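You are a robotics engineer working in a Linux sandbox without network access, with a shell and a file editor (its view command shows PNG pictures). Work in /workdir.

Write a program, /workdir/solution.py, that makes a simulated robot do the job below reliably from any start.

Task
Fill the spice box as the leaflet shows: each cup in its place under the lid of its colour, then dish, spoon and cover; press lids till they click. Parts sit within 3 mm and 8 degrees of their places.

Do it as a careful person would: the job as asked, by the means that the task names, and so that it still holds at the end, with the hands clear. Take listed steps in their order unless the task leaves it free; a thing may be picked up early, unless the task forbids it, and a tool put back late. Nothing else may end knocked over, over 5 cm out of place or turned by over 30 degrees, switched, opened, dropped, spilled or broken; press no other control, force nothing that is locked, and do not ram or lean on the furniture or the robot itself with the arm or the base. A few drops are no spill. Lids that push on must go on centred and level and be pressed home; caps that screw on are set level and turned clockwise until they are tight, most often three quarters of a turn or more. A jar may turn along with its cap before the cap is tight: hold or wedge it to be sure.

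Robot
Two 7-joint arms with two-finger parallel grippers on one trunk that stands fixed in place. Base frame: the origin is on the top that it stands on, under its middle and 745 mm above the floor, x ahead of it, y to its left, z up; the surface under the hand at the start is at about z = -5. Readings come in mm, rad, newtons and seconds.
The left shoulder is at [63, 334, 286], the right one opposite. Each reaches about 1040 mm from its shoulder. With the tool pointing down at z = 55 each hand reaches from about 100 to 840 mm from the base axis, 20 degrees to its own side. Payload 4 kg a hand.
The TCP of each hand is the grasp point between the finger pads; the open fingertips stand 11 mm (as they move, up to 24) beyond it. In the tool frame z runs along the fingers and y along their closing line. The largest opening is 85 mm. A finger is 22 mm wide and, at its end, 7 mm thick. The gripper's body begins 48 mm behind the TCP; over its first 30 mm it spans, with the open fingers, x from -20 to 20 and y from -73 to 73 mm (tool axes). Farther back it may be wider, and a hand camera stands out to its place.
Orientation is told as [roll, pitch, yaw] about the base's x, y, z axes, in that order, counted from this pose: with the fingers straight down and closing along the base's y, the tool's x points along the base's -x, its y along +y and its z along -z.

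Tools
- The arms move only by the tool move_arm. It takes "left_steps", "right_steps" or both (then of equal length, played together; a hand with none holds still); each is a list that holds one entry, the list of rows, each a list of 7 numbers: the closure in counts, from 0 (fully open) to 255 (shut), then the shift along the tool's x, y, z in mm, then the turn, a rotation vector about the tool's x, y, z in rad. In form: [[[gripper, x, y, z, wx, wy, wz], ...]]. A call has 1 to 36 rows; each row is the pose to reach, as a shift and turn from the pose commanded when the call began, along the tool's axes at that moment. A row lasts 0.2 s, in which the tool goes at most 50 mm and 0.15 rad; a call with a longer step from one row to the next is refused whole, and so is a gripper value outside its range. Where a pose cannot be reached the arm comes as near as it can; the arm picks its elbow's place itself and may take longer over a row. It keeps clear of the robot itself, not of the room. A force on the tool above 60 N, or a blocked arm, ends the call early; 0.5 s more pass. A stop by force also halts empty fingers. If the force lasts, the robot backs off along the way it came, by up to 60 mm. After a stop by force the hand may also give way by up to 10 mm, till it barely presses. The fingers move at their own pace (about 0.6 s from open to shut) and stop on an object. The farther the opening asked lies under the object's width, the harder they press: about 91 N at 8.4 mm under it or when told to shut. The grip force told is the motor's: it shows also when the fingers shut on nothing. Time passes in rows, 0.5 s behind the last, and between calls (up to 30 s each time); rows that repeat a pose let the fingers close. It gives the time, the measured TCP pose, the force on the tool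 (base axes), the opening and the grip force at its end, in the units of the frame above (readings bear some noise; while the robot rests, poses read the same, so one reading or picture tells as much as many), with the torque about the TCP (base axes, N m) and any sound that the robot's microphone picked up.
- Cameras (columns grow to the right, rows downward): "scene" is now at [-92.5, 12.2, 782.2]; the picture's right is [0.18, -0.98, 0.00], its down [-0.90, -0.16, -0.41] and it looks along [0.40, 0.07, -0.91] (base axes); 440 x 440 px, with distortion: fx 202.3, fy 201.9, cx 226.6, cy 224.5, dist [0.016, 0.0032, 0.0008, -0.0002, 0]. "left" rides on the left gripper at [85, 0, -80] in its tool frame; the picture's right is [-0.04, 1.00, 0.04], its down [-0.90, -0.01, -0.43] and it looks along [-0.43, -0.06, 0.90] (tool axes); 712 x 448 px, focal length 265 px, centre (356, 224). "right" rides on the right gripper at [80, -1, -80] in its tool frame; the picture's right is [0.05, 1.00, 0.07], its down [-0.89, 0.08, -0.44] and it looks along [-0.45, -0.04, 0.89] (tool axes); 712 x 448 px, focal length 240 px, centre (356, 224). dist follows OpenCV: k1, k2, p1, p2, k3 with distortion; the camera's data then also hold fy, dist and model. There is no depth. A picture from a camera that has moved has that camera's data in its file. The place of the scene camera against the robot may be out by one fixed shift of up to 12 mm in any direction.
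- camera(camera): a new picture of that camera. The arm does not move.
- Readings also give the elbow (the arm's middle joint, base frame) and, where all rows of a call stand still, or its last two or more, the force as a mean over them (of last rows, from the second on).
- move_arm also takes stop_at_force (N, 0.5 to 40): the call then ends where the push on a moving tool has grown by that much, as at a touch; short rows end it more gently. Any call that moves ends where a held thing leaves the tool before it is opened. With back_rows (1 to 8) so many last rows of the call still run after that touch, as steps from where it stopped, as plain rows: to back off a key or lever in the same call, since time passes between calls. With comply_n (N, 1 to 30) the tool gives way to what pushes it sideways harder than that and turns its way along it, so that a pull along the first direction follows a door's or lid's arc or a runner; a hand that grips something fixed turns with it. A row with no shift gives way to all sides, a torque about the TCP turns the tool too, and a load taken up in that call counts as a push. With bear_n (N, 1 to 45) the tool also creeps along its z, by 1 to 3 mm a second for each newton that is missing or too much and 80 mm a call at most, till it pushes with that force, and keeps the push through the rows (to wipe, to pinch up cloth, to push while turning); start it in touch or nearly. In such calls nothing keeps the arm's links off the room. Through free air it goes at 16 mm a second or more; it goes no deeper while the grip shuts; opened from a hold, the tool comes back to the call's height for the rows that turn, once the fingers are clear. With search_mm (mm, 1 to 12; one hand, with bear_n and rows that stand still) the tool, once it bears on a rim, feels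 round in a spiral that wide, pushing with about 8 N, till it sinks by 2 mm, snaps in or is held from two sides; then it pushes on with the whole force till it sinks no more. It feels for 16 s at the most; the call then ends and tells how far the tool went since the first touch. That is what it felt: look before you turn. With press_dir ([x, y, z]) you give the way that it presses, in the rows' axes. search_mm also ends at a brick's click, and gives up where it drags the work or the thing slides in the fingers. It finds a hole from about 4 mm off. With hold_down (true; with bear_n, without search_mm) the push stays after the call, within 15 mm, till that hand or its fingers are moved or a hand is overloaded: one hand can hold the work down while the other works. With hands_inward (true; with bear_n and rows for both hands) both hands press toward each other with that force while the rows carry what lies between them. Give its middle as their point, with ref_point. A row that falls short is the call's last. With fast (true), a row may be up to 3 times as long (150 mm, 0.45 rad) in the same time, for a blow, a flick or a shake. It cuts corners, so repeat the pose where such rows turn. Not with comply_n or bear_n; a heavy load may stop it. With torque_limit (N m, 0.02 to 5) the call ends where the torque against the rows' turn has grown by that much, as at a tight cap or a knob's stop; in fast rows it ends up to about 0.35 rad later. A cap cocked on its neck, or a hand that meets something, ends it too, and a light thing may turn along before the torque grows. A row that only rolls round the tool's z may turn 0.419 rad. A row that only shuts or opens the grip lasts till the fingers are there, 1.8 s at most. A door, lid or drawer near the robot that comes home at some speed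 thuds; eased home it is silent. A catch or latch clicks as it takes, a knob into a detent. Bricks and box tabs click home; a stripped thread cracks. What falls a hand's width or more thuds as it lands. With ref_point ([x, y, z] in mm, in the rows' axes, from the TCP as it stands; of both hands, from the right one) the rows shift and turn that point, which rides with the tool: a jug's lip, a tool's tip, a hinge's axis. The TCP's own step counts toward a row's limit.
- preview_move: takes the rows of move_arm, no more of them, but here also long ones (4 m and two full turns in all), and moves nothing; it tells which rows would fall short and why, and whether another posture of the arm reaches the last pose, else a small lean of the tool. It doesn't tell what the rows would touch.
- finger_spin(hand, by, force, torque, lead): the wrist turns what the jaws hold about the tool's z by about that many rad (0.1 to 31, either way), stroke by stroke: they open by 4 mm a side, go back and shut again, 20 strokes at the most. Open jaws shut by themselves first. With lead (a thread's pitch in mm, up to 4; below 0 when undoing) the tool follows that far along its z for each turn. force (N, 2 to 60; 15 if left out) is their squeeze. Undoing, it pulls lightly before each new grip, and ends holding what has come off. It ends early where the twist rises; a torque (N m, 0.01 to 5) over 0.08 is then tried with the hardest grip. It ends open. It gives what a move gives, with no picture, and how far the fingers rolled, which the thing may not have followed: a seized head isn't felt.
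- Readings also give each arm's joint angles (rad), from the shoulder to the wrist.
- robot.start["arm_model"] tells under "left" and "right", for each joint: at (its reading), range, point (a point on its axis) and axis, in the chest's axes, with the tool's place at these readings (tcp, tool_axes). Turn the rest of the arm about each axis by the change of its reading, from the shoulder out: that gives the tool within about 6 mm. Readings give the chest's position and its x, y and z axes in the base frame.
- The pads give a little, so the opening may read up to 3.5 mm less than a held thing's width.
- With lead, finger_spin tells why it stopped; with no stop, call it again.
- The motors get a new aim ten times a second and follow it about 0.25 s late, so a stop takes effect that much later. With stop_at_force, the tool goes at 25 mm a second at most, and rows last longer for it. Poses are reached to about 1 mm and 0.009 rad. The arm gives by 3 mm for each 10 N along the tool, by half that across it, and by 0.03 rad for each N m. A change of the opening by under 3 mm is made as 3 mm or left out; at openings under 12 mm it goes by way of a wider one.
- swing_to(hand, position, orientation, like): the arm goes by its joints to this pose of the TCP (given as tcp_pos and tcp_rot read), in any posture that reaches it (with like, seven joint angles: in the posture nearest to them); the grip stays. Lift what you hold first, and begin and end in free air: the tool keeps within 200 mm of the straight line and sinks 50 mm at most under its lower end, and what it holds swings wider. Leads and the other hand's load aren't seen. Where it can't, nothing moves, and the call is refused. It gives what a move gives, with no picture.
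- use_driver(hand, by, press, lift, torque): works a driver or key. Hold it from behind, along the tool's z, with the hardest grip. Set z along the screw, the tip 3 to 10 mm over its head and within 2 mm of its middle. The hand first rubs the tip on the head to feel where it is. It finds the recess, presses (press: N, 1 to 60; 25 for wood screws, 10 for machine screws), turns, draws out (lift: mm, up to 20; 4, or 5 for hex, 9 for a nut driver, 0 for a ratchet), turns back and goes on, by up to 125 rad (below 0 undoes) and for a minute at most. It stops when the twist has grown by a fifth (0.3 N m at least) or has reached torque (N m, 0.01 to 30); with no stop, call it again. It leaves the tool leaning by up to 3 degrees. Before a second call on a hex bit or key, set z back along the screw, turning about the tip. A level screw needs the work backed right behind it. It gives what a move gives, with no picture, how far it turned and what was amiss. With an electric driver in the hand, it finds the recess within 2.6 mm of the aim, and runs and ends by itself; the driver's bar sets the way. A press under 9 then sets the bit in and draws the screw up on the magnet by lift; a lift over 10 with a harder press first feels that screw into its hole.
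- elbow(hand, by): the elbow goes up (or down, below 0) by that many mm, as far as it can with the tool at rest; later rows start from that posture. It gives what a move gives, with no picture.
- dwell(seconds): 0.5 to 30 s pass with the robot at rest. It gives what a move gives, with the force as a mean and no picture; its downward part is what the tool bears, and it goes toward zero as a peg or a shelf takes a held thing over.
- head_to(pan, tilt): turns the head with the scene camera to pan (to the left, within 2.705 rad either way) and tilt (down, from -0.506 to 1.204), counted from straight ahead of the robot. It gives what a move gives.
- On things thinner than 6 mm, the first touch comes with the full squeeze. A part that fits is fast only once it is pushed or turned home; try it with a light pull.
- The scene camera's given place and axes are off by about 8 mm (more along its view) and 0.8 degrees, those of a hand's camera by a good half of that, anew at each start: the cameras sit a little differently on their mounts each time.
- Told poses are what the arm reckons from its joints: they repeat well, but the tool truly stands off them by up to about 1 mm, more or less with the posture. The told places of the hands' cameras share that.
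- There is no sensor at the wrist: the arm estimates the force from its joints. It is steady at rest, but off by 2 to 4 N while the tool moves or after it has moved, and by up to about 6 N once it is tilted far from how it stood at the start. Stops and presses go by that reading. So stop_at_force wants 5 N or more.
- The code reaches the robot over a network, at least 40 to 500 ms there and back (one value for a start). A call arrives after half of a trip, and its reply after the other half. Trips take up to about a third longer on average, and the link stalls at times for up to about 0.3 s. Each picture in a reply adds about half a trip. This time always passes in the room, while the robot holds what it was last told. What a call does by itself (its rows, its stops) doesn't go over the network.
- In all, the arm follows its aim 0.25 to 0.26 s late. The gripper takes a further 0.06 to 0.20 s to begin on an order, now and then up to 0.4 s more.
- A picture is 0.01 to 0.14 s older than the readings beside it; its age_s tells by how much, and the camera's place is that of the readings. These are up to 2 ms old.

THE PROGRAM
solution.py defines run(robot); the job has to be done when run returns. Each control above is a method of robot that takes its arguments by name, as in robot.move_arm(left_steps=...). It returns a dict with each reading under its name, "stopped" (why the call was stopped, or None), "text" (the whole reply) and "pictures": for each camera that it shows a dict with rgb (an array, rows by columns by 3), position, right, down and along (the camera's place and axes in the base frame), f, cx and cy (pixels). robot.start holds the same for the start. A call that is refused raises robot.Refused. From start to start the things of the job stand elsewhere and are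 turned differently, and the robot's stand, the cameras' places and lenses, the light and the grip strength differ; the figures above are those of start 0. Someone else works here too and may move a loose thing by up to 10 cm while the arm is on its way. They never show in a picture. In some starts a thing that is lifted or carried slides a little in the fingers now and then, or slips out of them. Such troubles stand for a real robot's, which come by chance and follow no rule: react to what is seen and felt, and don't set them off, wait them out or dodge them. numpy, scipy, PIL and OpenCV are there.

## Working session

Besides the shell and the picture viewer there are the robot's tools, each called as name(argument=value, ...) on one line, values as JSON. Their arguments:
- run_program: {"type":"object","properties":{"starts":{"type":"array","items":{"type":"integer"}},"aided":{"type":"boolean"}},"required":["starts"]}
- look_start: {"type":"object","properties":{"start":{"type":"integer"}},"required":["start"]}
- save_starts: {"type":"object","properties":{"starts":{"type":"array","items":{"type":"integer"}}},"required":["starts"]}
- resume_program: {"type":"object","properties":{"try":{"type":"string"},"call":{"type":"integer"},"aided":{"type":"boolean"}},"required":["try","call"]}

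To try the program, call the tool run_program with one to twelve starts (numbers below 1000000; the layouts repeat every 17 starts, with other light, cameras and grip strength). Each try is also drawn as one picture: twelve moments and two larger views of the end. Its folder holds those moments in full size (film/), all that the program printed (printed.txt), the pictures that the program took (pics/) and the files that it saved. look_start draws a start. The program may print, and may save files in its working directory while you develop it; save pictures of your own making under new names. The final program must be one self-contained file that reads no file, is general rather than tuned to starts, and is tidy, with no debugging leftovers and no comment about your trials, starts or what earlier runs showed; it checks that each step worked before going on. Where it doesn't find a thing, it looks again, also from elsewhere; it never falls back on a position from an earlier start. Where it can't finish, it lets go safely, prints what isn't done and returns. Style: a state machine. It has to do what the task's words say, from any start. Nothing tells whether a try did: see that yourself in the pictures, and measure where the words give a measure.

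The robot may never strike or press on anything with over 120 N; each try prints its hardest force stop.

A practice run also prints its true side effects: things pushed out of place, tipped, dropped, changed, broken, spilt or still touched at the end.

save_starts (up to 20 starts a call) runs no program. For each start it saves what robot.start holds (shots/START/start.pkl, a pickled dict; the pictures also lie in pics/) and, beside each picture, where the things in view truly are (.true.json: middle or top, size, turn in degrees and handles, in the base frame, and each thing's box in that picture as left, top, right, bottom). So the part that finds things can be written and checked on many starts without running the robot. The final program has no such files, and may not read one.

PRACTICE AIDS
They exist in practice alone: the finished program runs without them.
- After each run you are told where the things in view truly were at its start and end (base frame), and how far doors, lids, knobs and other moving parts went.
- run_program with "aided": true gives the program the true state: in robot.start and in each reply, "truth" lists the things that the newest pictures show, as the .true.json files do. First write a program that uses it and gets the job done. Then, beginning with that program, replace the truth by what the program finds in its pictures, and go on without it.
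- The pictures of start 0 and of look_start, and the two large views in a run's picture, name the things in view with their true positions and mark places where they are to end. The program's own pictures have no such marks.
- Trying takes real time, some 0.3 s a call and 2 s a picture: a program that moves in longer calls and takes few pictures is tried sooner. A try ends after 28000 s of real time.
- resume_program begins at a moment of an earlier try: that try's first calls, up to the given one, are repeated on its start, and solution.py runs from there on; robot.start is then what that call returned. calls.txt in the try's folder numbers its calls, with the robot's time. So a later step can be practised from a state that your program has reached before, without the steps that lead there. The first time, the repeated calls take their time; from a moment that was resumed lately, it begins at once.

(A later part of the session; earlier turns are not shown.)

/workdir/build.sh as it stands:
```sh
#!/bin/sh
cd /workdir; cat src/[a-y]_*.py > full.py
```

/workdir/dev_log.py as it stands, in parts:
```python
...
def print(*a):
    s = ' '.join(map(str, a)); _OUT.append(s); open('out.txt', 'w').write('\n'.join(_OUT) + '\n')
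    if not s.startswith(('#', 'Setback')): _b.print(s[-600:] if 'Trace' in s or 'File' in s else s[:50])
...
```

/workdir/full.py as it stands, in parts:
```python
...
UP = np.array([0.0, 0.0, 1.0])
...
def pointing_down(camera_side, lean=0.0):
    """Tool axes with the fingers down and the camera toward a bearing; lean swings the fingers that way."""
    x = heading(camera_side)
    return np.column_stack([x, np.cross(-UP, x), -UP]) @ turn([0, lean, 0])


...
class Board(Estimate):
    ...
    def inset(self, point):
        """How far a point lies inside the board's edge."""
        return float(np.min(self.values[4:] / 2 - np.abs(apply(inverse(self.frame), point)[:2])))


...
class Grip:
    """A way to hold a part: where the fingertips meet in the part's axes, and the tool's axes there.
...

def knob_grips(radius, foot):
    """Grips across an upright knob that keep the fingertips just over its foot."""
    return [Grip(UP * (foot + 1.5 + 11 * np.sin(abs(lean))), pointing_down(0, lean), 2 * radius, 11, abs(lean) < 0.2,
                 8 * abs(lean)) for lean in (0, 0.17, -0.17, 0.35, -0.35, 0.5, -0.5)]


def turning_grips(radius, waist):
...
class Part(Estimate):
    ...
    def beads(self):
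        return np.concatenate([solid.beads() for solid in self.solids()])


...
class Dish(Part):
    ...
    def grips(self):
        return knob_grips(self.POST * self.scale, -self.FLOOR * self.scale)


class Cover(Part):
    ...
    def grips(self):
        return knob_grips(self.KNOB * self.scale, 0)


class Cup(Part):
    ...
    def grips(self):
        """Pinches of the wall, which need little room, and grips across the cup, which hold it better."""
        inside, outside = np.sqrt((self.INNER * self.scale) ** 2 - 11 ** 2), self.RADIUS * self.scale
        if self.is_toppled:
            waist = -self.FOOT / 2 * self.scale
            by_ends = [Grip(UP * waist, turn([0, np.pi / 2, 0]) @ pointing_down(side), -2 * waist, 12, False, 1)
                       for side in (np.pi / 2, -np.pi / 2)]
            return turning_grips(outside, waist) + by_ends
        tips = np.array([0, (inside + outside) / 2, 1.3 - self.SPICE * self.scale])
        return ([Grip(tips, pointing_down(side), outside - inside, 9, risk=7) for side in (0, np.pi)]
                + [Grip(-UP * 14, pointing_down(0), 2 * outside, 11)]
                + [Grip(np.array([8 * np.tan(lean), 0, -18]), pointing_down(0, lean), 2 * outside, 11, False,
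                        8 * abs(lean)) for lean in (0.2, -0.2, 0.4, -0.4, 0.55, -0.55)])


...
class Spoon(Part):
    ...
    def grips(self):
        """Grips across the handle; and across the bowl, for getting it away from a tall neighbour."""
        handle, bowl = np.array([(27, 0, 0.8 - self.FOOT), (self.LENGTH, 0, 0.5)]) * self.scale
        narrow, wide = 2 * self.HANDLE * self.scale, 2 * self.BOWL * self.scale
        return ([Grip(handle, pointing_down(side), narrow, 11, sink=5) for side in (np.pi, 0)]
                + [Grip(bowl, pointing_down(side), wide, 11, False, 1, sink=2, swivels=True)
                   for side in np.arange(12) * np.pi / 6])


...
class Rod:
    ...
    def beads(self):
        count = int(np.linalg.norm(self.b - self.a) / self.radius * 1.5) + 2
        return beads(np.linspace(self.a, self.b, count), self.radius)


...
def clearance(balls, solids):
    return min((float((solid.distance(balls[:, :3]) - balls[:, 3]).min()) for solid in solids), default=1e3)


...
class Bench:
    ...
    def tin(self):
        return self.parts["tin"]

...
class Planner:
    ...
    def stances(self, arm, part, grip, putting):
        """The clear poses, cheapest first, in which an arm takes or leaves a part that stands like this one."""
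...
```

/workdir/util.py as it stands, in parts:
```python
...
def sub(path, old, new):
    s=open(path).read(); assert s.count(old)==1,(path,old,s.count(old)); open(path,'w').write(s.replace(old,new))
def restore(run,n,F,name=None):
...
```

```bash
cd /workdir && cat src/k_job.py
```

```text
# ---------------------------------------------------------------- the job

class Job:
    """The state machine: each state is a method that does one thing, checks it, and returns the next state."""

    def __init__(self, robot):
        self.rig = Rig(robot)
        self.bench = self.pilot = self.planner = None
        self.pad_views, self.views = [], []
        self.transfer = self.hold = self.seat = None
        self.drop = 0.0
        self.not_found = set()
        self.setbacks = self.tries = 0
        self.nudges = Counter()
        self.cups_measured = False

    def run(self):
        state = self.prepare
        while state:
            try:
                state = state()
            except (Setback, self.rig.robot.Refused) as trouble:
                print(f"Setback in {state.__name__}: {trouble}")
                self.setbacks += 1
                state = self.recover if self.setbacks < MOST_SETBACKS + 2 * MOST_TRIES else self.report

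    @property
    def arm(self):
        return self.transfer.arm

    @property
    def part(self):
        return self.transfer.part

    # -------- getting to know the bench

    def prepare(self):
        """Finds how the hands' cameras sit and where the board lies, and clears the arms away."""
        board, clearness = find_board(self.rig.look())
        if clearness < 0.3:
            self.rig.call("head_to", pan=(0.0, 0.5, -0.5)[self.setbacks % 3], tilt=1.0)
            raise Setback("the board is not to be seen")
        self.bench = Bench(board)
        self.pilot = Pilot(self.rig, self.bench)
        self.planner = Planner(self.pilot)
        for arm in self.rig.arms:
            picture = self.rig.robot.start["pictures"][arm.side]
            self.pad_views.append((Pads(arm.read("width")), View(picture, arm.mount, arm.pose)))
            seat_camera(*self.pad_views[-1])
            self.views.append(arm.look(picture))
            self.pilot.choose_home(arm)
        return self.survey

    def tour(self, spots):
        """Views from above of these spots of the board's frame, closer after setbacks, and of the board's middle."""
        frame, views = self.bench.board.frame, []
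        for arm in self.rig.arms:
            for spot in apply(frame, [(x, y, 0) for x, y in spots]):
                if flat_distance(spot, arm.shoulder) < flat_distance(spot, self.rig.other(arm).shoulder):
                    views.append(self.pilot.look_at(spot, 330 - 5 * self.setbacks, arms=[arm]))
            for roll, y in ((-1.3, 90), (1.3, -90)):
                views.append(self.pilot.look_at(apply(frame, (20, y, 30)), 300, arms=[arm], roll=roll))
        return [view for view in views if view]

    def survey(self):
        """Looks over the bench, and finds the tin, the scale of the set, and the leaflet."""
        bench, frame = self.bench, self.bench.board.frame
        self.views = views = self.views[:2] + self.tour(SURVEY_SPOTS)
        ahead = self.pilot.look_at(apply(frame, (290, -30, 160)), 290, frame[:3, :3] @ [0.75, 0, -0.66])
        tin = gauge_tin(bench.board, bench.size, views)
        self.calibrate([(tin, view) for view in best_views(tin, views, 9)], (8, 6, 5, 4, 3, 3, 2, 2, 1.4, 1))
        if support(tin, best_views(tin, views)) < Tin.LEAST_SUPPORT:
            raise Setback("the tin is not to be seen")
        board = refine_board(bench.board, tin.centre[2] - Tin.FOOT * tin.scale, views)
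        views += filter(None, [ahead])
        clearness, leaflet = find_leaflet(board, views[:2] + views[-2:])
        whites = {arm.mount: paper_white(leaflet, [view for view in views if view.mount is arm.mount])
                  for arm in self.rig.arms}
        if clearness < 0.4 or any(white is None for white in whites.values()):
            raise Setback("the leaflet is not to be seen")
        bench.board, bench.leaflet, bench.whites, bench.parts = board, leaflet, whites, {"tin": tin}
        for _ in range(2):
            bench.take_stock(views, bench.plan_of(*SURVEY_REGION))
            self.calibrate([(part, view) for part in bench.parts.values() for view in best_views(part, views, 6)],
                           (2, 1.4, 1, 1))
        bench.learn_colours()
        return self.read_leaflet

    def calibrate(self, pairs, reaches):
        """Fits parts to views together with the scale of the set and the seats of the hands' cameras."""
        fit(pairs + self.pad_views * 3, reaches, [self.bench.size] + [arm.mount for arm in self.rig.arms])

    def study(self, drawing, read):
        """Reads a drawing from the newest view; if that fails, from views that are aimed at it."""
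        leaflet = self.bench.leaflet
        for distance in (None, 300, 240):
            if distance:
                aimed = self.pilot.look_at(leaflet.place((*drawing, 0)), distance, -leaflet.frame[:3, 2])
                self.views += filter(None, [aimed])
            view = self.views[-1]
            fit([(leaflet, seen) for seen in self.views[:2] + [view] * 3], (4, 2, 1.4))
            white = paper_white(leaflet, [view])
            in_sight = view.sees(leaflet.place(circle(36, 0, 24)[:, :3] + (*drawing, 0)))[1].all()
            if in_sight and white is not None and (reading := read(leaflet, view, white)):
                return reading
        raise Setback("the leaflet can't be read")

    def read_leaflet(self):
        """Reads where each colour belongs, and which way the spoon is to point."""
        self.bench.bearings = self.study(DRAWN_LIDS, read_ring) | self.study(DRAWN_SPOON, read_spoon)
        self.bench.turn_places(bearing(self.bench.leaflet.frame[:3, 0]))
        return self.choose

    def look_round(self, point, distance):
        """Views of a point from two sides, which change from setback to setback."""
        rolls = wrap(np.array([-1.0, 1.0]) + 0.8 * self.setbacks)
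        return [view for roll in rolls if (view := self.pilot.look_at(point, distance, roll=roll))]

    def search_box(self):
        """Finds the box again."""
        self.bench.find_box(self.look_round(self.bench.tin.centre, 300))
        if self.bench.box_lost:
            raise Setback("the box is not to be seen")
        return self.choose

    def sought(self):
        return [name for name in self.bench.missing() if name not in self.not_found]

    def search(self):
        """Looks for the missing parts round where they were last: on the top, then on what stands there."""
        bench = self.bench
        for name in self.sought():
            if name in bench.last_seen and name not in bench.parts:
                x, y, _ = apply(inverse(bench.board.frame), bench.last_seen[name])
                views = self.look_round(apply(bench.board.frame, (x, y, 20)), 290)
                for level in (-4, 12, 26, 40, 58, 74):
                    if views and name not in bench.parts:
                        bench.take_stock(views, bench.plan_of((x - 230, x + 230), (y - 230, y + 230), level), True)
        return self.search_widely if self.sought() else self.choose

    def search_widely(self):
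        """Looks for the missing parts all over the bench, then along its ends; less strictly after each failure."""
        views = []
        for spots, region in ((SURVEY_SPOTS, SURVEY_REGION), (OUTER_SPOTS, OUTER_REGION)):
            views += self.tour(spots)
            self.bench.take_stock(views, self.bench.plan_of(*region), True)
            if not self.sought():
                return self.choose
        self.not_found = set(self.bench.missing())
        self.bench.mirages.clear()
        self.bench.lenience += 0.15
        self.setbacks += 3
        raise Setback(f"not to be seen: {', '.join(self.bench.missing())}")

    # -------- moving one part

    def choose(self):
        """Plans the next transfer of the first step that is not done."""
        bench, self.transfer = self.bench, None
        if not bench.undone() or self.setbacks > MOST_SETBACKS:
            return self.withdraw
        if not bench.bearings:
            return self.read_leaflet if bench.leaflet else self.survey
        if bench.box_lost:
            return self.search_box
        if self.sought():
            return self.search
        step = bench.undone()[0]
        if step == ["dish"] and not self.cups_measured:
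            return self.measure_cups
        for top in sorted(bench.cup_tops(), key=lambda top: -np.linalg.norm(bench.cup_error(top))):
            limit = NUDGE_LIMIT if step == ["dish"] else PLACE_LIMIT if step[0].endswith("cup") else np.inf
            if np.linalg.norm(bench.cup_error(top)) > limit and self.nudges[top.name] < MOST_NUDGES:
                self.nudges[top.name] += 1
                self.transfer = self.planner.nudge(top)
                if self.transfer:
                    return self.nudge
        for plan, name in itertools.product((self.planner.plan, self.planner.make_room), step):
            self.transfer = plan(bench.parts[name]) if name in bench.parts else None
            if self.transfer:
                return self.approach
        self.not_found -= set(step)
        for name in set(step) & set(bench.parts):
            bench.doubt(name)
        raise Setback(f"no hand can get at the {step[0]}")

    def hover(self):
        arm, pick = self.arm, self.transfer.pick
        arm.opening = self.transfer.grip.opening
        if not self.pilot.travel(arm, backed_off(pick, HOVER), [pick]):
            self.planner.failed.append(pick)
            raise Setback(f"the {arm.side} arm finds no way to the {self.part.name}")

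    def gripping_pose(self):
        """The planned pick, moved along with the part to where that was seen last."""
        grip = self.transfer.grip
        return aligned(self.transfer.pick @ inverse(grip.tool), self.part) @ grip.tool

    def approach(self):
        """Goes over the part and looks whether it is still there, with room for the hand."""
        arm, part, before = self.arm, self.part, self.part.frame
        self.hover()
        if not self.bench.confirm(part, self.bench.note(arm.look())):
            self.bench.doubt(part.name)
            raise Setback(f"the {part.name} is no longer where it was")
        room = self.pilot.margin(arm, [backed_off(self.gripping_pose(), 3)], arm.hand_beads(arm.opening),
                                 self.pilot.solids(arm, [part.name]))
        change = max(np.linalg.norm(part.centre - before[:3, 3]), 40 * angle_between(before, aligned(before, part)))
        if change > 6 + min(1.5 * self.setbacks, 8) or room < -0.5:
            raise Setback(f"the {part.name} lies a little differently")
        return self.grasp

    def feel_to(self, goal, step, leeway):
        """Moves slowly till the hand is there or touches something; tells whether it came within leeway of the goal.

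        The force reading wavers, so an early touch is felt for a second time.
        """
        way = unit(goal[:3, 3] - self.arm.aim[:3, 3])
        for _ in range(2):
            self.arm.go(goal, step, stop_at_force=TOUCH_FORCE)
            if (goal[:3, 3] - self.arm.pose[:3, 3]) @ way <= leeway:
                return True
        return False

    def is_holding(self):
        width = self.transfer.grip.width
        return max(width - 4, 2.5) < self.arm.read("width") < width + 2.5

    def take_hold(self):
        """Lowers the fingers round the grip, shuts them and checks the width."""
        arm, part, grip = self.arm, self.part, self.transfer.grip
        tool = self.gripping_pose()
        near = backed_off(tool, 20)
        came_near = arm.follow(straight(arm.aim, near, 16) + [near])
        arm.trim()
        if not (came_near and self.feel_to(backed_off(tool, -grip.sink), 2.5, 1.5 * grip.sink + 2.5)):
            raise Setback(f"the fingers met something on their way to the {part.name}")
        arm.set_opening(0)
        if not self.is_holding():
            raise Setback(f"the fingers shut to {arm.read('width')} mm on the {part.name}")

    def let_go(self):
        """Opens the fingers and draws them up."""
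        arm = self.arm
        arm.set_opening(self.transfer.grip.release)
        clear, away = (backed_off(arm.aim, height) for height in (14, 75))
        arm.follow(straight(arm.aim, clear, 7)[:-1] + straight(clear, away, 22) + [away])

    def grasp(self):
        """Takes the part and lifts it a little."""
        arm, part = self.arm, self.part
        self.bench.forget(part.name)
        self.planner.failed.append(self.transfer.pick)
        self.take_hold()
        self.planner.failed.pop()
        self.hold, self.tries = Hold(part, self.transfer.grip), 0
        arm.load = part.at(self.hold.frame).beads()
        if not arm.go(backed_off(arm.aim, 15), 8):
            raise Setback(f"the {part.name} did not come up: {self.rig.readings['stopped']}")
        return self.carry

    def carry(self):
        """Brings the part over where it is to go."""
        arm, put = self.arm, self.transfer.put
        if not self.pilot.travel(arm, self.planner.overlook(put, self.part.at(put @ self.hold.frame)), [put]):
            self.planner.failed.append(put)
            raise Setback(f"the {arm.side} arm finds no way with the {self.part.name}")
        return self.sight

    def sight(self):
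        """Sees how the part sits in the fingers, and where the box stands."""
        arm, part, hold = self.arm, self.part, self.hold
        view = self.bench.note(arm.look())
        if not self.is_holding() or (fit_hold(hold, view) < LEAST_HOLD_SUPPORT and self.transfer.fitting):
            raise Setback(f"the {part.name} is not seen in the fingers")
        arm.load = part.at(hold.frame).beads()
        view.hide_solid(apply(view.tool, arm.load[:, :3]))
        if self.transfer.fitting and not self.bench.confirm_box(view):
            self.bench.find_box([view])
            raise Setback("the box is no longer where it was")
        if hold.has_slid:
            raise Setback(f"the {part.name} has slid in the fingers")
        return self.line_up

    def line_up(self):
        """Lowers the part to just over where it is to rest, keeping off the tin's wall."""
        arm, part, bench, fitting = self.arm, self.part, self.bench, self.transfer.fitting
        planned = self.transfer.put @ inverse(self.transfer.grip.tool)
        goal = part.at(bench.aim_for(part) if fitting else planned)
        self.seat = aligned(planned, goal) @ inverse(self.hold.frame)
        self.drop = self.transfer.drop and self.transfer.drop - self.hold.values[1]
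        entry = shifted(self.seat, UP * (part.DIP * part.scale + 5))
        inward = (bench.tin.centre - goal.centre) * [0.1, 0.1, 0] * fitting
        over = shifted(entry, inward + UP * max(0.0, arm.aim[2, 3] - entry[2, 3]))
        if not arm.follow(through([arm.aim, over, shifted(entry, inward), entry], 14) + [entry]):
            raise Setback(f"the {part.name} was stopped over its place: {self.rig.readings['stopped']}")
        arm.trim()
        return self.press if fitting and part.CLICKS else self.set_down

    def set_down(self):
        """Lowers the part till it rests; where the fingers have no room beside a cup, till they are over the rims."""
        past = -self.drop if self.drop else 2.5
        if not self.feel_to(shifted(self.seat, -UP * past), 2.2, max(past, 0) + 6) and self.is_holding():
            self.planner.failed.append(self.transfer.put)
            raise Setback(f"the {self.part.name} met something over its place")
        return self.ease_off if self.transfer.grip.sink else self.release

    def ease_off(self):
        """Takes the fingertips off what lies under a flat part, so that they don't drag it as they open."""
        arm = self.arm
        arm.go(shifted(arm.aim, UP * (arm.pose[2, 3] - arm.aim[2, 3] + 1)), 3)
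        return self.release

    def press(self):
        """Sets a lid on and pushes, harder step by step and against the arm's sideways give, till it clicks."""
        arm, unloaded = self.arm, self.arm.read("ft_force")[2]
        self.rig.sounds = ""
        if not self.feel_to(shifted(self.seat, -UP * 2), 2.2, self.part.DIP * self.part.scale + 4):
            raise Setback(f"the {self.part.name} met something over its place")
        start, touch, depth, give = arm.aim, arm.pose[:3, 3], 0.0, np.zeros(3)
        while not self.rig.heard_click() and arm.read("ft_force")[2] - unloaded < PRESS_FORCE and depth < 28:
            depth += 2.5
            arm.follow([shifted(start, -(UP + give) * (depth - lag)) for lag in (1.2, 0, 0)])
            give += (arm.pose[:3, 3] - touch) * [1, 1, 0] / depth
        arm.go(shifted(start, UP * (arm.pose[2, 3] - start[2, 3])), 5)
        if not self.rig.heard_click():
            raise Setback(f"the {self.part.name} does not click")
        return self.release

    def release(self):
        """Leaves the part where it rests."""
        arm, part = self.arm, self.part
        part.frame, part.views = shifted(arm.pose @ self.hold.frame, -UP * self.drop), []
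        self.bench.parts[part.name] = part
        self.hold, arm.load = None, arm.load[:0]
        self.let_go()
        if self.transfer.fitting:
            return self.inspect
        if tilt_of(part.frame) > 0.2:
            self.bench.forget(part.name)
        self.setbacks += 1
        return self.choose

    def inspect(self):
        """Looks whether the part sits in its place."""
        bench, part = self.bench, self.part
        view = bench.note(self.arm.look())
        if part.RADIUS < Tin.INNER:
            bench.confirm_box(view)
        part.frame = levelled(part.frame, bench.place_of(part)[2, 3])
        seen = refit_level(part, [view])
        if not part.CLICKS and not (seen and bench.in_place(part, 6 if isinstance(part, Cup) else PLACE_LIMIT)):
            bench.forget(part.name)
            raise Setback(f"the {part.name} is not seen in its place")
        bench.fitted.append(part.name)
        self.setbacks, bench.lenience = 0, 0.0
        self.planner.failed.clear()
        return self.choose

    def measure_cups(self):
        """Measures from two sides where the closed cups stand, before the dish hides them."""
        bench, errors = self.bench, {}
        for view in self.look_round(bench.tin.centre, 190):
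            if not bench.confirm_box(view):
                raise Setback("the box is no longer where it was")
            for lid in bench.cup_tops():
                if refit_level(lid, [view]):
                    errors.setdefault(lid, []).append(bench.cup_error(lid))
        for lid, seen in errors.items():
            lid.frame = shifted(lid.frame, np.mean(seen, axis=0) - bench.cup_error(lid))
        bench.follow_ring()
        self.cups_measured = True
        return self.choose

    def nudge(self):
        """Slides a cup that stands off its place into it."""
        bench, top = self.bench, self.part
        self.cups_measured = False
        self.hover()
        if not bench.confirm_box(bench.note(self.arm.look())):
            raise Setback("the box is no longer where it was")
        self.take_hold()
        self.feel_to(shifted(self.arm.aim, -bench.cup_error(top)), 1, np.inf)
        top.frame = shifted(top.frame, -bench.cup_error(top))
        self.let_go()
        bench.confirm_box(bench.note(self.arm.look()))
        return self.choose

    # -------- trouble and the end

    def lose_hold(self):
        self.bench.last_seen[self.part.name] = (self.arm.pose @ self.hold.frame)[:3, 3]
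        self.hold, self.arm.load = None, self.arm.load[:0]

    def recover(self):
        """Finds out whether the hand still holds its part, and backs off."""
        if self.bench is None:
            return self.prepare
        if self.transfer:
            self.rig.call("dwell", seconds=0.5)
            if self.hold and not self.is_holding():
                self.lose_hold()
            if not self.hold:
                self.arm.set_opening(max(self.arm.opening, self.arm.read("width") + 6 * (self.arm.opening == 0)))
        for arm in self.rig.arms:
            self.pilot.rise(arm)
        return self.rethink if self.hold else self.choose

    def rethink(self):
        """A part that is still held gets two more tries at its place; then it is put aside for a new grip."""
        self.tries += 1
        self.hold = Hold(self.part, self.hold.as_grip())
        held = {(self.arm, self.hold.grip): [Stance(0.0, self.arm.aim)]}
        again = self.tries < 3 and self.transfer.fitting and not self.bench.box_lost
        onward = (again and self.planner.to_place(self.part, held)) or self.planner.to_free_spot(self.part, held)
        if not onward or self.tries > MOST_TRIES:
            return self.lay_down
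        self.transfer = onward
        return self.carry

    def lay_down(self):
        """Lowers what is held till it rests, and lets go."""
        lowest = carried(self.arm.aim, self.arm.load)[:, 2].min()
        self.feel_to(shifted(self.arm.aim, UP * (self.bench.board.values[2] - BOARD_THICK - 3 - lowest)), 3, 14)
        self.lose_hold()
        self.let_go()
        return self.choose

    def withdraw(self):
        """Takes the hands away."""
        for arm in self.rig.arms:
            self.pilot.rise(arm)
            self.pilot.park(arm)
        return self.report

    def report(self):
        undone = sum(self.bench.undone(), []) if self.bench else ["all parts"]
        print(f"Not fitted: {', '.join(undone)}." if undone else "The spice box is filled and closed.")


def run(robot):
    Job(robot).run()
```

```bash
cd /workdir && cat src/a_head.py src/f_body.py src/i_pilot.py; cat util.py; cat sm.sh
```

```text
"""Fills the spice box as its leaflet shows: cups, lids, dish, spoon, cover.

Lengths are in mm, angles in rad, poses are 4x4 matrices in the robot's base frame.
The parts' measures below are nominal; the set's true scale is measured on the tin.
"""
import contextlib
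import copy
import functools
import itertools
from collections import Counter, namedtuple

import cv2
import numpy as np
from scipy import fft
from scipy.ndimage import maximum_filter
from scipy.optimize import linear_sum_assignment
from scipy.spatial.transform import Rotation

HANDS = ("left", "right")
COLOURS = ("yellow", "red", "green", "white", "blue", "orange", "black")
# Red, green and blue of each of these colours on each kind of surface, in percent of the leaflet's paper.
TONES = {
    "wall": ((49, 39, 10), (45, 16, 11), (18, 27, 12), (53, 50, 43), (21, 23, 30), (50, 28, 11), (19, 16, 13)),
    "spice": ((84, 61, 18), (58, 23, 19), (66, 59, 42), (78, 72, 55), (30, 25, 24), (61, 53, 39), (20, 19, 17)),
    "lid": ((98, 83, 25), (70, 20, 17), (29, 53, 31), (101, 102, 104), (24, 38, 70), (95, 51, 22), (26, 26, 26)),
    "print": ((86, 72, 28), (63, 25, 24), (30, 43, 28), (89, 87, 84), (26, 32, 51), (80, 44, 25), (32, 27, 26)),
}
SATURATIONS = (0.8, 1.0, 1.2, 1.45)
UP = np.array([0.0, 0.0, 1.0])

BOARD_SIZE, BOARD_THICK = (820.0, 301.0), 8.0
LEAFLET_SIZE, LEAFLET_SLOPE = (420.0, 297.0), 1.045
# Where the leaflet draws the lids and the spoon, the ring's radius there, and how the drawings foreshorten depth.
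DRAWN_LIDS, DRAWN_SPOON, DRAWN_RING, DRAWN_SQUASH = (151.0, 73.0), (-57.0, -19.0), 18.3, 0.83
PAD_THICK = 6.5
FULL_OPENING = 85.0
TOOL_AT_ZERO = np.diag([-1.0, 1.0, -1.0])
MOST_ROWS, ROW_STEP, ROW_TURN = 36, 44.0, 0.125
CARRY_STEP = 36.0
HOME_HEIGHT = 330.0
HOVER = 60.0
TOUCH_FORCE, PRESS_FORCE = 6.0, 42.0
PLACE_LIMIT, TURN_LIMIT, NUDGE_LIMIT = 2.5, np.radians(7), 1.3
MOST_SETBACKS, MOST_TRIES, MOST_NUDGES = 14, 5, 2
LEAST_HOLD_SUPPORT = 0.2
PLAIN_COST = 9.0

# In the board's frame (x toward the leaflet, y to the left): how far ahead, left and right the arms may go;
# the spots that the hands look at and the region that they show; the same for a part that has rolled away.
WORK_ZONE = (350, 670, 900)
SURVEY_SPOTS = ((80, 380), (-200, 360), (-210, 110), (-210, -130), (-190, -370), (120, -360))
SURVEY_REGION = ((-420, 340), (-600, 600))
OUTER_SPOTS = ((240, 380), (220, 540), (-20, 560), (-300, 560), (240, -400), (220, -720), (-50, -640), (-330, -600))
OUTER_REGION = ((-450, 400), (-1000, 700))


# ---------------------------------------------------------------- solids, to keep clear of things

class Rod:
    def __init__(self, a, b, radius):
        self.a, self.b, self.radius = np.asarray(a, float), np.asarray(b, float), radius

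    def distance(self, points):
        axis = self.b - self.a
        share = np.clip((points - self.a) @ axis / (axis @ axis), 0, 1)
        return np.linalg.norm(points - self.a - share[..., None] * axis, axis=-1) - self.radius

    def beads(self):
        count = int(np.linalg.norm(self.b - self.a) / self.radius * 1.5) + 2
        return beads(np.linspace(self.a, self.b, count), self.radius)


class Drum:
    """A cylinder round a frame's z between two heights; with an inner radius, a tube."""

    def __init__(self, frame, radius, low, high, inner=None):
        self.frame, self.to_local, self.radius, self.low, self.high = frame, inverse(frame), radius, low, high
        self.inner = -radius if inner is None else inner

    def distance(self, points):
        local = apply(self.to_local, points)
        r, z = np.hypot(local[..., 0], local[..., 1]), local[..., 2]
        return np.maximum(np.maximum(r - self.radius, self.inner - r), np.maximum(z - self.high, self.low - z))

    def hides(self, points, eye):
        """Which lines of sight pass through it on their way up to the eye."""
        points, eye = apply(self.to_local, points), apply(self.to_local, eye)
        rise = np.maximum(eye[2] - points[:, 2:], 1)
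        first, last = ((points + np.clip((z - points[:, 2:]) / rise, 0, 1) * (eye - points))[:, :2]
                       for z in (self.low, self.high))
        way = last - first
        share = np.clip(-np.sum(first * way, axis=1) / (np.sum(way * way, axis=1) + 1e-9), 0, 1)
        return ((points[:, 2] < self.high - 2) & (np.hypot(*(first + share[:, None] * way).T) < self.radius + 1.5)
                & ((np.hypot(*last.T) > self.inner - 1.5) | (np.hypot(*first.T) > self.radius)))

    def beads(self):
        rims = [circle(self.radius, z, int(self.radius / 2) + 8)[:, :3] for z in (self.low, self.high)]
        return beads(apply(self.frame, np.concatenate(rims)), 1)


class Box:
    def __init__(self, frame, low, high):
        self.to_local, self.low, self.high = inverse(frame), np.array(low), np.array(high)

    def distance(self, points):
        local = apply(self.to_local, points)
        return np.maximum(local - self.high, self.low - local).max(axis=-1)


def beads(points, radius):
    """Balls as rows of x, y, z and radius."""
    return np.column_stack([points, np.full(len(points), float(radius))])


def carried(matrix, balls):
    return np.column_stack([apply(matrix, balls[:, :3]), balls[:, 3]])


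def hidden(points, eye, drums):
    behind = np.zeros(len(points), bool)
    for drum in drums if len(points) else ():
        if drum.distance(points).min() < 2 * (drum.high - drum.low):
            behind |= drum.hides(points, eye)
    return behind


def clearance(balls, solids):
    return min((float((solid.distance(balls[:, :3]) - balls[:, 3]).min()) for solid in solids), default=1e3)


TRUNK = [Rod((0, 0, -20), (0, 0, 15), 55), Rod((0, 0, 0), (0, 0, 110), 32), Rod((-55, 0, 108), (50, 0, 108), 34),
         Rod((0, 0, 130), (-85, 0, 450), 28), Rod((-85, 0, 450), (-105, 0, 720), 30)]


def tip_reach(opening):
    """How far the fingertips stand beyond the TCP."""
    return float(np.sqrt(57.5 ** 2 - (opening / 2 - 5.7) ** 2) - 33.6)


def skin(faces, spacing):
    """Points on the sides of the solid that lies between two like end faces."""
    points = []
    for face in np.linspace(*faces, int(np.linalg.norm(faces[1][0] - faces[0][0]) / spacing) + 2):
        for a, b in zip(face, np.roll(face, 1, axis=0)):
            points.append(np.linspace(a, b, int(np.linalg.norm(b - a) / spacing) + 1, endpoint=False))
    return np.concatenate(points)


def prism(outline_yz, half_x, spacing=14):
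    return skin(np.array([[(x, y, z) for y, z in outline_yz] for x in (-half_x, half_x)], float), spacing)


def block(xs, half_y, zs):
    outline = [(-half_y, zs[0]), (half_y, zs[0]), (half_y, zs[1]), (-half_y, zs[1])]
    return prism(outline, (xs[1] - xs[0]) / 2, 25) + [np.mean(xs), 0, 0]


def hand_pieces(opening, lens):
    """The hand in the tool's frame as convex pieces, each with the margin that it is to keep."""
    y, z = opening / 2, tip_reach(opening)
    finger = [
        (prism([(y, z), (y + PAD_THICK, z), (y + PAD_THICK, z - 38), (y, z - 38)], 11, 6), 0.5),
        (prism([(y + 4, z - 6), (y + 12, z - 6), (y + 12, z - 38), (y + 4, z - 38)], 7.5, 9), 0.5),
        (prism([(y + 1, z - 37), (y + 13, z - 37), (y + 26, z - 42), (y + 32, z - 52), (y + 1, z - 52)], 13.5), 1),
        (prism([(y + 19, z - 52), (y + 30, z - 47), (62 + y / 8, -66 - y / 2), (58 + y / 8, -74 - y / 2), (30, -88)],
               14, 8), 3),
        (prism([(y + 1, z - 56), (y + 13, z - 56), (20, -80), (7, -80)], 19, 25), 3),
    ]
    body = [prism([(-14, -50), (14, -50), (40, -80), (40, -98), (-40, -98), (-40, -80)], 18, 25),
            skin(np.array([circle(38, z, 12)[:, :3] for z in (-92, -200)]), 25), block((-22, 16), 18, (-34, 2)) + lens,
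            block((38, 86), 48, (-175, -130)), block((-54, -30), 22, (-118, -80))]
    return finger + [(points * [1, -1, 1], margin) for points, margin in finger] + [(points, 8) for points in body]


# ---------------------------------------------------------------- getting about

class Pilot:
    """Plans and makes the arms' moves through free air. One arm works while the other waits at its home."""

    def __init__(self, rig, bench):
        self.rig, self.bench = rig, bench

    def solids(self, arm, skip=(), other_at_home=True):
        other = self.rig.other(arm)
        return self.bench.solids(skip) + TRUNK + arm.base + other.rods(other.home if other_at_home else None)

    @staticmethod
    def body(arm, tool, hand):
        """Balls that cover the arm at a pose, from half way up its upper link to the given balls of the hand."""
        upper, fore, wrist = (rod.beads() for rod in arm.links(tool, arm.elbow(tool)))
        return np.concatenate([upper[len(upper) // 2:], fore, wrist, carried(tool, hand)])

    def margin(self, arm, tools, hand, solids):
        return clearance(np.concatenate([self.body(arm, tool, hand) for tool in tools]), solids)

    def is_clear(self, arm, path, ends, hand, solids):
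        """Whether a way keeps in reach and clear of things, or at least does so no worse than these ends of it."""
        return (min(map(arm.slack, path)) >= min(0.0, *map(arm.slack, ends)) - 3
                and self.margin(arm, path, hand, solids) >= min(8.0, self.margin(arm, ends, hand, solids) - 0.5))

    def way_up(self, arm, tool, hand, solids):
        """The corners of a way from a pose to the travelling height; it edges away from the robot if that is near."""
        lift = UP * max(0.0, self.bench.ceiling - carried(tool, hand)[:, 2].min())
        robot = [solid for solid in solids if isinstance(solid, Rod)]
        plain = [tool, shifted(tool, lift)]
        if self.margin(arm, plain, hand, robot) > 45:
            return plain
        ways = [[tool, shifted(tool, share * lift), shifted(tool, lift + 80 * heading(angle))]
                for share in (1, 0.6, 0) for angle in np.arange(8) * np.pi / 4]
        ways.sort(key=lambda way: -self.margin(arm, way[-1:], hand, robot))
        return next((way for way in ways if self.is_clear(arm, through(way, 15), [tool], hand, solids)), plain)

    def route(self, arm, goal):
        """A clear way to a pose: straight if it is near, else up, round the arm's base and down; or None."""
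        hand, solids = np.concatenate([arm.hand_beads(arm.opening), arm.load]), self.solids(arm, other_at_home=False)
        step = CARRY_STEP if len(arm.load) else ROW_STEP
        ends = [arm.aim, goal]
        if np.linalg.norm(goal[:3, 3] - arm.aim[:3, 3]) < 80 and angle_between(*ends) < 0.3:
            path = straight(*ends, step / 2)
            if self.is_clear(arm, path, ends, hand, solids):
                return path
        up, down = (self.way_up(arm, tool, hand, solids) for tool in ends)
        a, b = arm.to_polar(up[-1]), arm.to_polar(down[-1])
        a[5] += 2 * np.pi * np.round((arm.winding - a[5]) / (2 * np.pi))
        for higher, outward in ((0, 0), (60, 0), (40, 120), (40, -120), (160, 0), (160, 150), (160, -150)):
            bulge = np.array([0, outward, higher, 0, 0, 0])
            across = paced(lambda t: arm.from_polar(a + t * (b - a) + np.sin(np.pi * t) * bulge), step)
            if self.is_clear(arm, across, [up[-1], down[-1]], hand, solids):
                return through(up, step)[:-1] + across[:-1] + through(down[::-1], step)
        return None

    def move(self, arm, goal, then=()):
        """Goes to a pose if there is a way to it and on through the poses in then; tells whether it got there."""
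        path = self.route(arm, goal)
        if path is None or not arm.can_follow(path + through([goal, *then])):
            return False
        arrived = arm.follow(path + [goal])
        if self.rig.readings["stopped"]:
            raise Setback(f"the {arm.side} arm was stopped on its way: {self.rig.readings['stopped']}")
        arm.trim()
        return arrived

    def untwist(self, arm):
        """Folds an arm, where it is or else at home, and straightens its joints; tells whether it could."""
        here = arm.folded(arm.to_polar(arm.aim)[0])
        clear = self.margin(arm, [here], arm.hand_beads(arm.opening), self.solids(arm, other_at_home=False)) > 50
        folded = (clear and self.move(arm, here)) or self.move(arm, arm.home)
        if folded:
            arm.straighten()
        return folded

    def travel(self, arm, goal, then=()):
        """Like move, with the other arm sent home first, and untwisting where the joints near their ends."""
        other = self.rig.other(arm)
        if not self.park(other):
            raise Setback(f"the {other.side} arm finds no way home")
        if arm.twist > 1.3 and not len(arm.load):
            self.untwist(arm)
        return self.move(arm, goal, then) or (arm.twist > 0.5 and self.untwist(arm) and self.move(arm, goal, then))

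    def rise(self, arm):
        """Lifts the hand, with what it holds, straight up to where it can travel."""
        lowest = carried(arm.pose, np.concatenate([arm.hand_beads(arm.opening), arm.load]))[:, 2].min()
        if lowest < self.bench.ceiling:
            arm.go(shifted(arm.aim, UP * (self.bench.ceiling - lowest + arm.pose[2, 3] - arm.aim[2, 3])), 12)
            arm.trim()

    @staticmethod
    def is_home(arm):
        return np.linalg.norm(arm.pose[:3, 3] - arm.home[:3, 3]) < 15

    def park(self, arm):
        """Takes an arm home, with its elbow out of the other's way; tells whether it got there."""
        if not self.is_home(arm) and (self.move(arm, arm.home) or (self.untwist(arm) and self.move(arm, arm.home))):
            arm.straighten()
        return self.is_home(arm)

    def choose_home(self, arm):
        """A folded pose that is clear of the room and leaves the board to the other arm."""
        solids, hand = self.bench.solids() + TRUNK, arm.hand_beads(FULL_OPENING)
        middle = self.bench.board.frame[:3, 3]

        def worth(tool):
            return (4 * min(self.margin(arm, [tool], hand, solids), 60) + min(flat_distance(tool[:3, 3], middle), 520)
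                    + min(flat_distance(tool[:3, 3], self.rig.other(arm).shoulder), 880)
                    - 40 * abs(arm.to_polar(tool)[0]))

        arm.home = max(map(arm.folded, np.arange(-1.6, 1.7, 0.1)), key=worth)

    def vantages(self, arm, target, distance, direction=-UP, roll=None):
        """Reachable poses from which a hand's camera looks at a point, each with its cost."""
        gaze, now = arm.camera[:3, :3] @ unit([0, -0.18, 1]), arm.to_polar(arm.aim)[5] if roll is None else roll
        for side, lean in itertools.product(np.arange(0, 2 * np.pi, np.pi / 12), (0, 0.3, -0.3, 0.6)):
            axes = pointing_down(side, lean)
            tool = pose(target - axes @ (distance * gaze + arm.camera[:3, 3]), axes)
            ease = arm.ease(tool)
            if ease > 5:
                askew = np.arccos(np.clip(axes @ gaze @ direction, -1, 1))
                yield askew + abs(lean) + 0.15 * abs(arm.to_polar(tool)[5] - now) + 3 / ease, tool

    def look_at(self, target, distance, direction=-UP, arms=None, roll=None):
        """A hand's view of a point, or None if neither hand gets one."""
        options = [(cost + flat_distance(target, arm.shoulder) / 600, arm, tool) for arm in arms or self.rig.arms
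                   for cost, tool in self.vantages(arm, target, distance, direction, roll)]
        for _, arm, tool in sorted(options, key=lambda option: option[0]):
            if self.margin(arm, [tool], arm.hand_beads(FULL_OPENING), self.solids(arm)) > 15:
                arm.opening = FULL_OPENING
                if self.travel(arm, tool):
                    return self.bench.note(arm.look())
        return None
import pickle,json,numpy as np,cv2
def truth(s):
    th={}
    for c in ['scene','left','right']:
        for t in json.load(open(f'/workdir/shots/{s}/pics/000_{c}.true.json'))['things']: th[t['name']]=t
    return th
def start(s): return pickle.load(open(f'/workdir/shots/{s}/start.pkl','rb'))
def mont(ims,cols=2,out='/workdir/tmp/a.png',scale=1.0):
    ims=[cv2.imread(i) if isinstance(i,str) else i for i in ims]
    h=max(i.shape[0] for i in ims); w=max(i.shape[1] for i in ims)
    rows=(len(ims)+cols-1)//cols
    M=np.zeros((rows*h,cols*w,3),np.uint8)
    for k,i in enumerate(ims):
        if i.ndim==2: i=np.dstack([i]*3)
        M[k//cols*h:k//cols*h+i.shape[0],k%cols*w:k%cols*w+i.shape[1]]=i
    if scale!=1: M=cv2.resize(M,None,fx=scale,fy=scale,interpolation=cv2.INTER_CUBIC if scale>1 else cv2.INTER_AREA)
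    cv2.imwrite(out,M)
np.set_printoptions(suppress=True,linewidth=200)
def log(run):
    L=pickle.load(open(f'/workdir/runs/{run}/log.pkl','rb'))
    for n,kw,r in L:
        for p in (r.get('pictures') or {}).values(): p['rgb']=cv2.imdecode(p['rgb'],-1)
    return L
RUNS=['013_start4','013_start6','013_start7','013_start14','013_start20','014_start0','014_start1','014_start5','014_start8','014_start13','014_start33']
def load(run,F):
    import types
    L=log(run); rig=F.Rig(types.SimpleNamespace(start=L[0][2])); T={}; views=[]; pads=[]
    for a in rig.arms:
        v=F.View(L[0][2]['pictures'][a.side],a.mount,a.pose); P=F.Pads(a.read('width')); F.seat_camera(P,v); pads.append((P,v))
    end=False
    for n,kw,r in L:
        if 'left_tcp_pos' in r: rig.readings=r
        for t in r.get('truth') or []: T[t['name']]=t
        end|=n=='head_to'
        for a in rig.arms:
            if a.side in (r.get('pictures') or {}) and not end: views.append(a.look(r['pictures'][a.side]))
    return L,rig,views,pads,T
def short(n):
    w=n.split()
    if w[-1] in('cup','lid'): return w[0]+' '+w[-1]
    return w[-1]
def crop(F,v,shape,size=260,pad=1.25,draw=True):
    c=shape.outline(v); px,sh=v.sees(shape.place(c[:,:3],v)); lo,hi=px.min(0),px.max(0); m=(lo+hi)/2; k=size/(pad*(hi-lo).max())
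    im=cv2.warpAffine(v.rgb[...,::-1],np.array([[k,0,size/2-k*m[0]],[0,k,size/2-k*m[1]]]),(size,size),flags=cv2.INTER_CUBIC)
    if draw:
        for p in px[sh]: cv2.circle(im,tuple(np.round((p-m)*k+size/2).astype(int)),1,(255,0,255),-1)
    return im
def true_centre(F,n,t,s):
    K={'cup':F.Cup,'lid':F.Lid,'tin':F.Tin,'dish':F.Dish,'cover':F.Cover,'spoon':F.Spoon}.get(n.split()[-1])
    return K, (np.array(t['centre'])+[0,0,(K.FOOT-K.TOP)/2*s] if K else None)
def surveyed(run,F):
    L,rig,views,pads,T=load(run,F)
    rig.readings=L[0][2]; board,q=F.find_board(rig.look(L[0][2]['pictures']['scene']))
    job=F.Job.__new__(F.Job); job.rig=rig; job.bench=b=F.Bench(board); job.pilot=F.Pilot(rig,b); job.planner=F.Planner(job.pilot); job.pad_views=pads
    for a in rig.arms: job.pilot.choose_home(a)
    job.views=views[:2]; job.tour=lambda s:views[2:-1]; job.pilot.look_at=lambda *a,**k:views[-1]; job.setbacks=0
    job.survey(); job.read_leaflet(); T={**truth(int(run.split('start')[1])),**T}
    return job,b,views,T
def sub(path, old, new):
    s=open(path).read(); assert s.count(old)==1,(path,old,s.count(old)); open(path,'w').write(s.replace(old,new))
def restore(run,n,F,name=None):
    import types
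    L=log(run); S=[s for s in pickle.load(open(f'/workdir/runs/{run}/snap.pkl','rb')) if s['n']<=n and name in (None,s['name'])][-1]
    job=F.Job(types.SimpleNamespace(start=L[0][2])); rig=job.rig
    b=job.bench=F.Bench(F.Board(0,0,0)); b.board.values[:]=S['board']; b.leaflet=F.Leaflet((0,0,0),0); b.leaflet.values[:]=S['leaflet']; b.size.values[:]=S['size']
    b.bearings,b.last_seen,b.fitted=S['bearings'],S['last'],S['fitted']
    mk=lambda K,c,f: getattr(F,K)(b.size,colour=c).at(f)
    b.parts={k:mk(*v) for k,v in S['parts'].items()}
    for a,w,v in zip(rig.arms,S['whites'],S['arms']): a.mount.values[:],a.home,a.aim,a.opening,a.load=v; b.whites[a.mount]=w
    job.pilot=F.Pilot(rig,b); job.planner=F.Planner(job.pilot); job.planner.failed=S['failed']; t=S['transfer']
    if t:
        g=F.Grip.__new__(F.Grip); g.__dict__={'swivels':t[0]=='Spoon' and t[4]['width']>15,**t[4]}; p=mk(*t[:3]); job.transfer=F.Transfer(b.parts.get(p.name,p),rig.arms[t[3]],g,*t[5:])
        if S['hold'] is not None: job.hold=F.Hold(job.part,g,S['hold'][:3])
    def at(i): rig.readings=[r for _,_,r in L[:i+1] if 'left_tcp_pos' in r][-1]
    def view(i):
        while not L[i][2].get('pictures'): i+=1
        at(i); (c,p),=L[i][2]['pictures'].items(); v=b.note(rig.arms[c=='right'].look(p)); v.truth={short(t['name']):t for t in L[i][2].get('truth') or []}; v.i=i; at(n); return v
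    at(n); return job,b,view,L
def between(path,a,b,new):
    s=open(path).read(); i=s.index(a); j=s.index(b,i) if b else len(s); open(path,'w').write(s[:i]+new+s[j:])
def picview(run,n,F,job):
    import glob
    f=glob.glob(f'/workdir/runs/{run}/pics/{n:03d}_*.png')[0]; side=f.split('_')[-1][:-4]; a=job.rig.arms[side=='right']
    p=json.load(open(f[:-4]+'.json')); p['rgb']=cv2.imread(f)[...,::-1]
    v=F.View(p,a.mount); v.tool=v.told@F.inverse(a.told_camera); return job.bench.note(v)
for d in runs/$1_start*; do echo "== ${d#runs/} relays $(grep -c RELAY $d/out.txt) nudges $(grep -c 's nudge' $d/out.txt) $(grep "^# true_off" $d/out.txt | tail -1) max $(grep 's measure_cups' $d/out.txt | tail -1 | python3 -c "
import sys,re,math
print(max([round(math.hypot(*map(float,m.split())),1) for m in re.findall(r'\[(.*?)\]',sys.stdin.read())] or [-1]))")"; grep -E "Setback|Trace|Error|REFUSED|dbg" $d/out.txt | sed 's/Setback in //; s/was stopped on its way: stopped in row//; s/; the commanded.*//' | cut -c1-120 | uniq -c | head -${2:-7}; done
```

```bash
cd /workdir && cp full.py tmp/good_033.py && python3 - <<'E'
from util import *
sub('src/d_shapes.py','''    """Grips across an upright knob that keep the fingertips just over its foot."""
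    return [Grip(UP * (foot + 1.5 + 11 * np.sin(abs(lean))), pointing_down(0, lean), 2 * radius, 11, abs(lean) < 0.2,
                 8 * abs(lean)) for lean in (0, 0.17, -0.17, 0.35, -0.35, 0.5, -0.5)]
''','''    """Grips across an upright knob that keep the fingertips just over its foot."""
    tools = {lean: pointing_down(0, lean) for lean in (0, 0.17, -0.17, 0.35, -0.35, 0.5, -0.5, 0.7, -0.7, 0.9, -0.9)}
    return [Grip(tips_over(UP * (foot + 1.5), axes), axes, 2 * radius, 11, abs(lean) < 0.2, 8 * abs(lean))
            for lean, axes in tools.items()]
''')
sub('src/d_shapes.py','''def knob_grips(radius, foot):
''','''def tips_over(point, axes):
    """Where fingertips that may lean are to meet, so that the pads cover a point and reach no lower than it."""
    lean = axes[:, 2] * [1, 1, 0]
    return point + 8 * lean + 11 * np.linalg.norm(lean) * UP


def knob_grips(radius, foot):
''')
sub('src/d_shapes.py','''for lean in (0.2, -0.2, 0.4, -0.4, 0.55, -0.55)])''','''for lean in (0.2, -0.2, 0.4, -0.4, 0.55, -0.55, 0.8, -0.8)])''')
sub('src/d_shapes.py','''        return ([Grip(handle, pointing_down(side), narrow, 11, sink=5) for side in (np.pi, 0)]
                + [Grip(bowl, pointing_down(side), wide, 11, False, 1, sink=2, swivels=True)
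                   for side in np.arange(12) * np.pi / 6])
''','''        tools = [(lean, pointing_down(side, lean)) for lean in (0, 0.4, 0.75) for side in np.arange(12) * np.pi / 6]
        return ([Grip(handle, pointing_down(side), narrow, 11, sink=5) for side in (np.pi, 0)]
                + [Grip(tips_over(bowl, axes), axes, wide, 11, False, 1 + 12 * lean, sink=2, swivels=True)
                   for lean, axes in tools])
''')
E
sh build.sh; grep -n "def pointing_down" -A4 full.py
cat > t43.py <<'E'
import full as F, numpy as np, sys
from util import *
job,b,view,L=restore('033_start40900',330,F,'choose')
b.parts={'tin':b.tin}; b.fitted=[]; P=job.planner
print(F.pointing_down(0,0.5).round(2), b.tin.centre, b.board.values)
rows=[]
for x in range(260,-41,-30):
    s=''
    for K,yaw in ((F.Lid,0),(F.Cup,0),(F.Spoon,0),(F.Spoon,1.6)):
        for y in range(60,-600,-30):
            ins=b.board.inset(np.array([x,y,0]))
            p=K(b.size,(x,y,b.board.values[2]-8*(ins<-70 if K is F.Spoon else ins<0)+K.FOOT*b.tin.scale),yaw,colour='red' if K is not F.Spoon else None)
            if F.clearance(p.beads(),F.TRUNK+job.rig.arms[1].base)<-6: s+='#'; continue
            s+='.' if any(P.stances(a,p,g,False) for g in p.grips() for a in P.arms) else 'X'
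        s+='  '
    print(f'{x:4d}',s)
E
time python3 t43.py
```

```text
131:def pointing_down(camera_side, lean=0.0):
132-    """Tool axes with the fingers down and the camera toward a bearing; lean swings the fingers that way."""
133-    x = heading(camera_side)
134-    return np.column_stack([x, np.cross(-UP, x), -UP]) @ turn([0, lean, 0])
135-
[[ 0.88  0.    0.48]
 [ 0.   -1.    0.  ]
 [ 0.48  0.   -0.88]] [ 396.66708575 -206.05157996   81.73187487] [ 345.96989939 -202.21162187    7.31681891    0.05508124  310.81435617  835.24600508]
 260 ......................  ......................  ........XXX...........  ......................  
 230 ......................  ......................  ......................  ......................  
 200 ......................  ......................  ......................  ......................  
 170 ......................  ......................  ......................  ......................  
 140 ......................  ......................  ......................  ......................  
 110 ............###.......  ............###.......  .............#........  .............####XX...  
  80 ..X........#####......  ...........#####......  ............###.......  ....X.......#####XX...  
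  50 .###.......#####......  .###.......#####......  .###........###XX.....  .#####......#####XX...  
  20 #####.......###.......  #####.......###.......  .###.......X###XX.....  .######.....#####XX...  
 -10 #####........#........  #####........#........  #####......X###XX.....  #######.....XXXXXXX...  
 -40 #####.................  #####.................  #####.....XX###XX.....  .#####X.......XXXX....  
real	0m49.778s
user	0m49.837s
sys	0m0.068s
```

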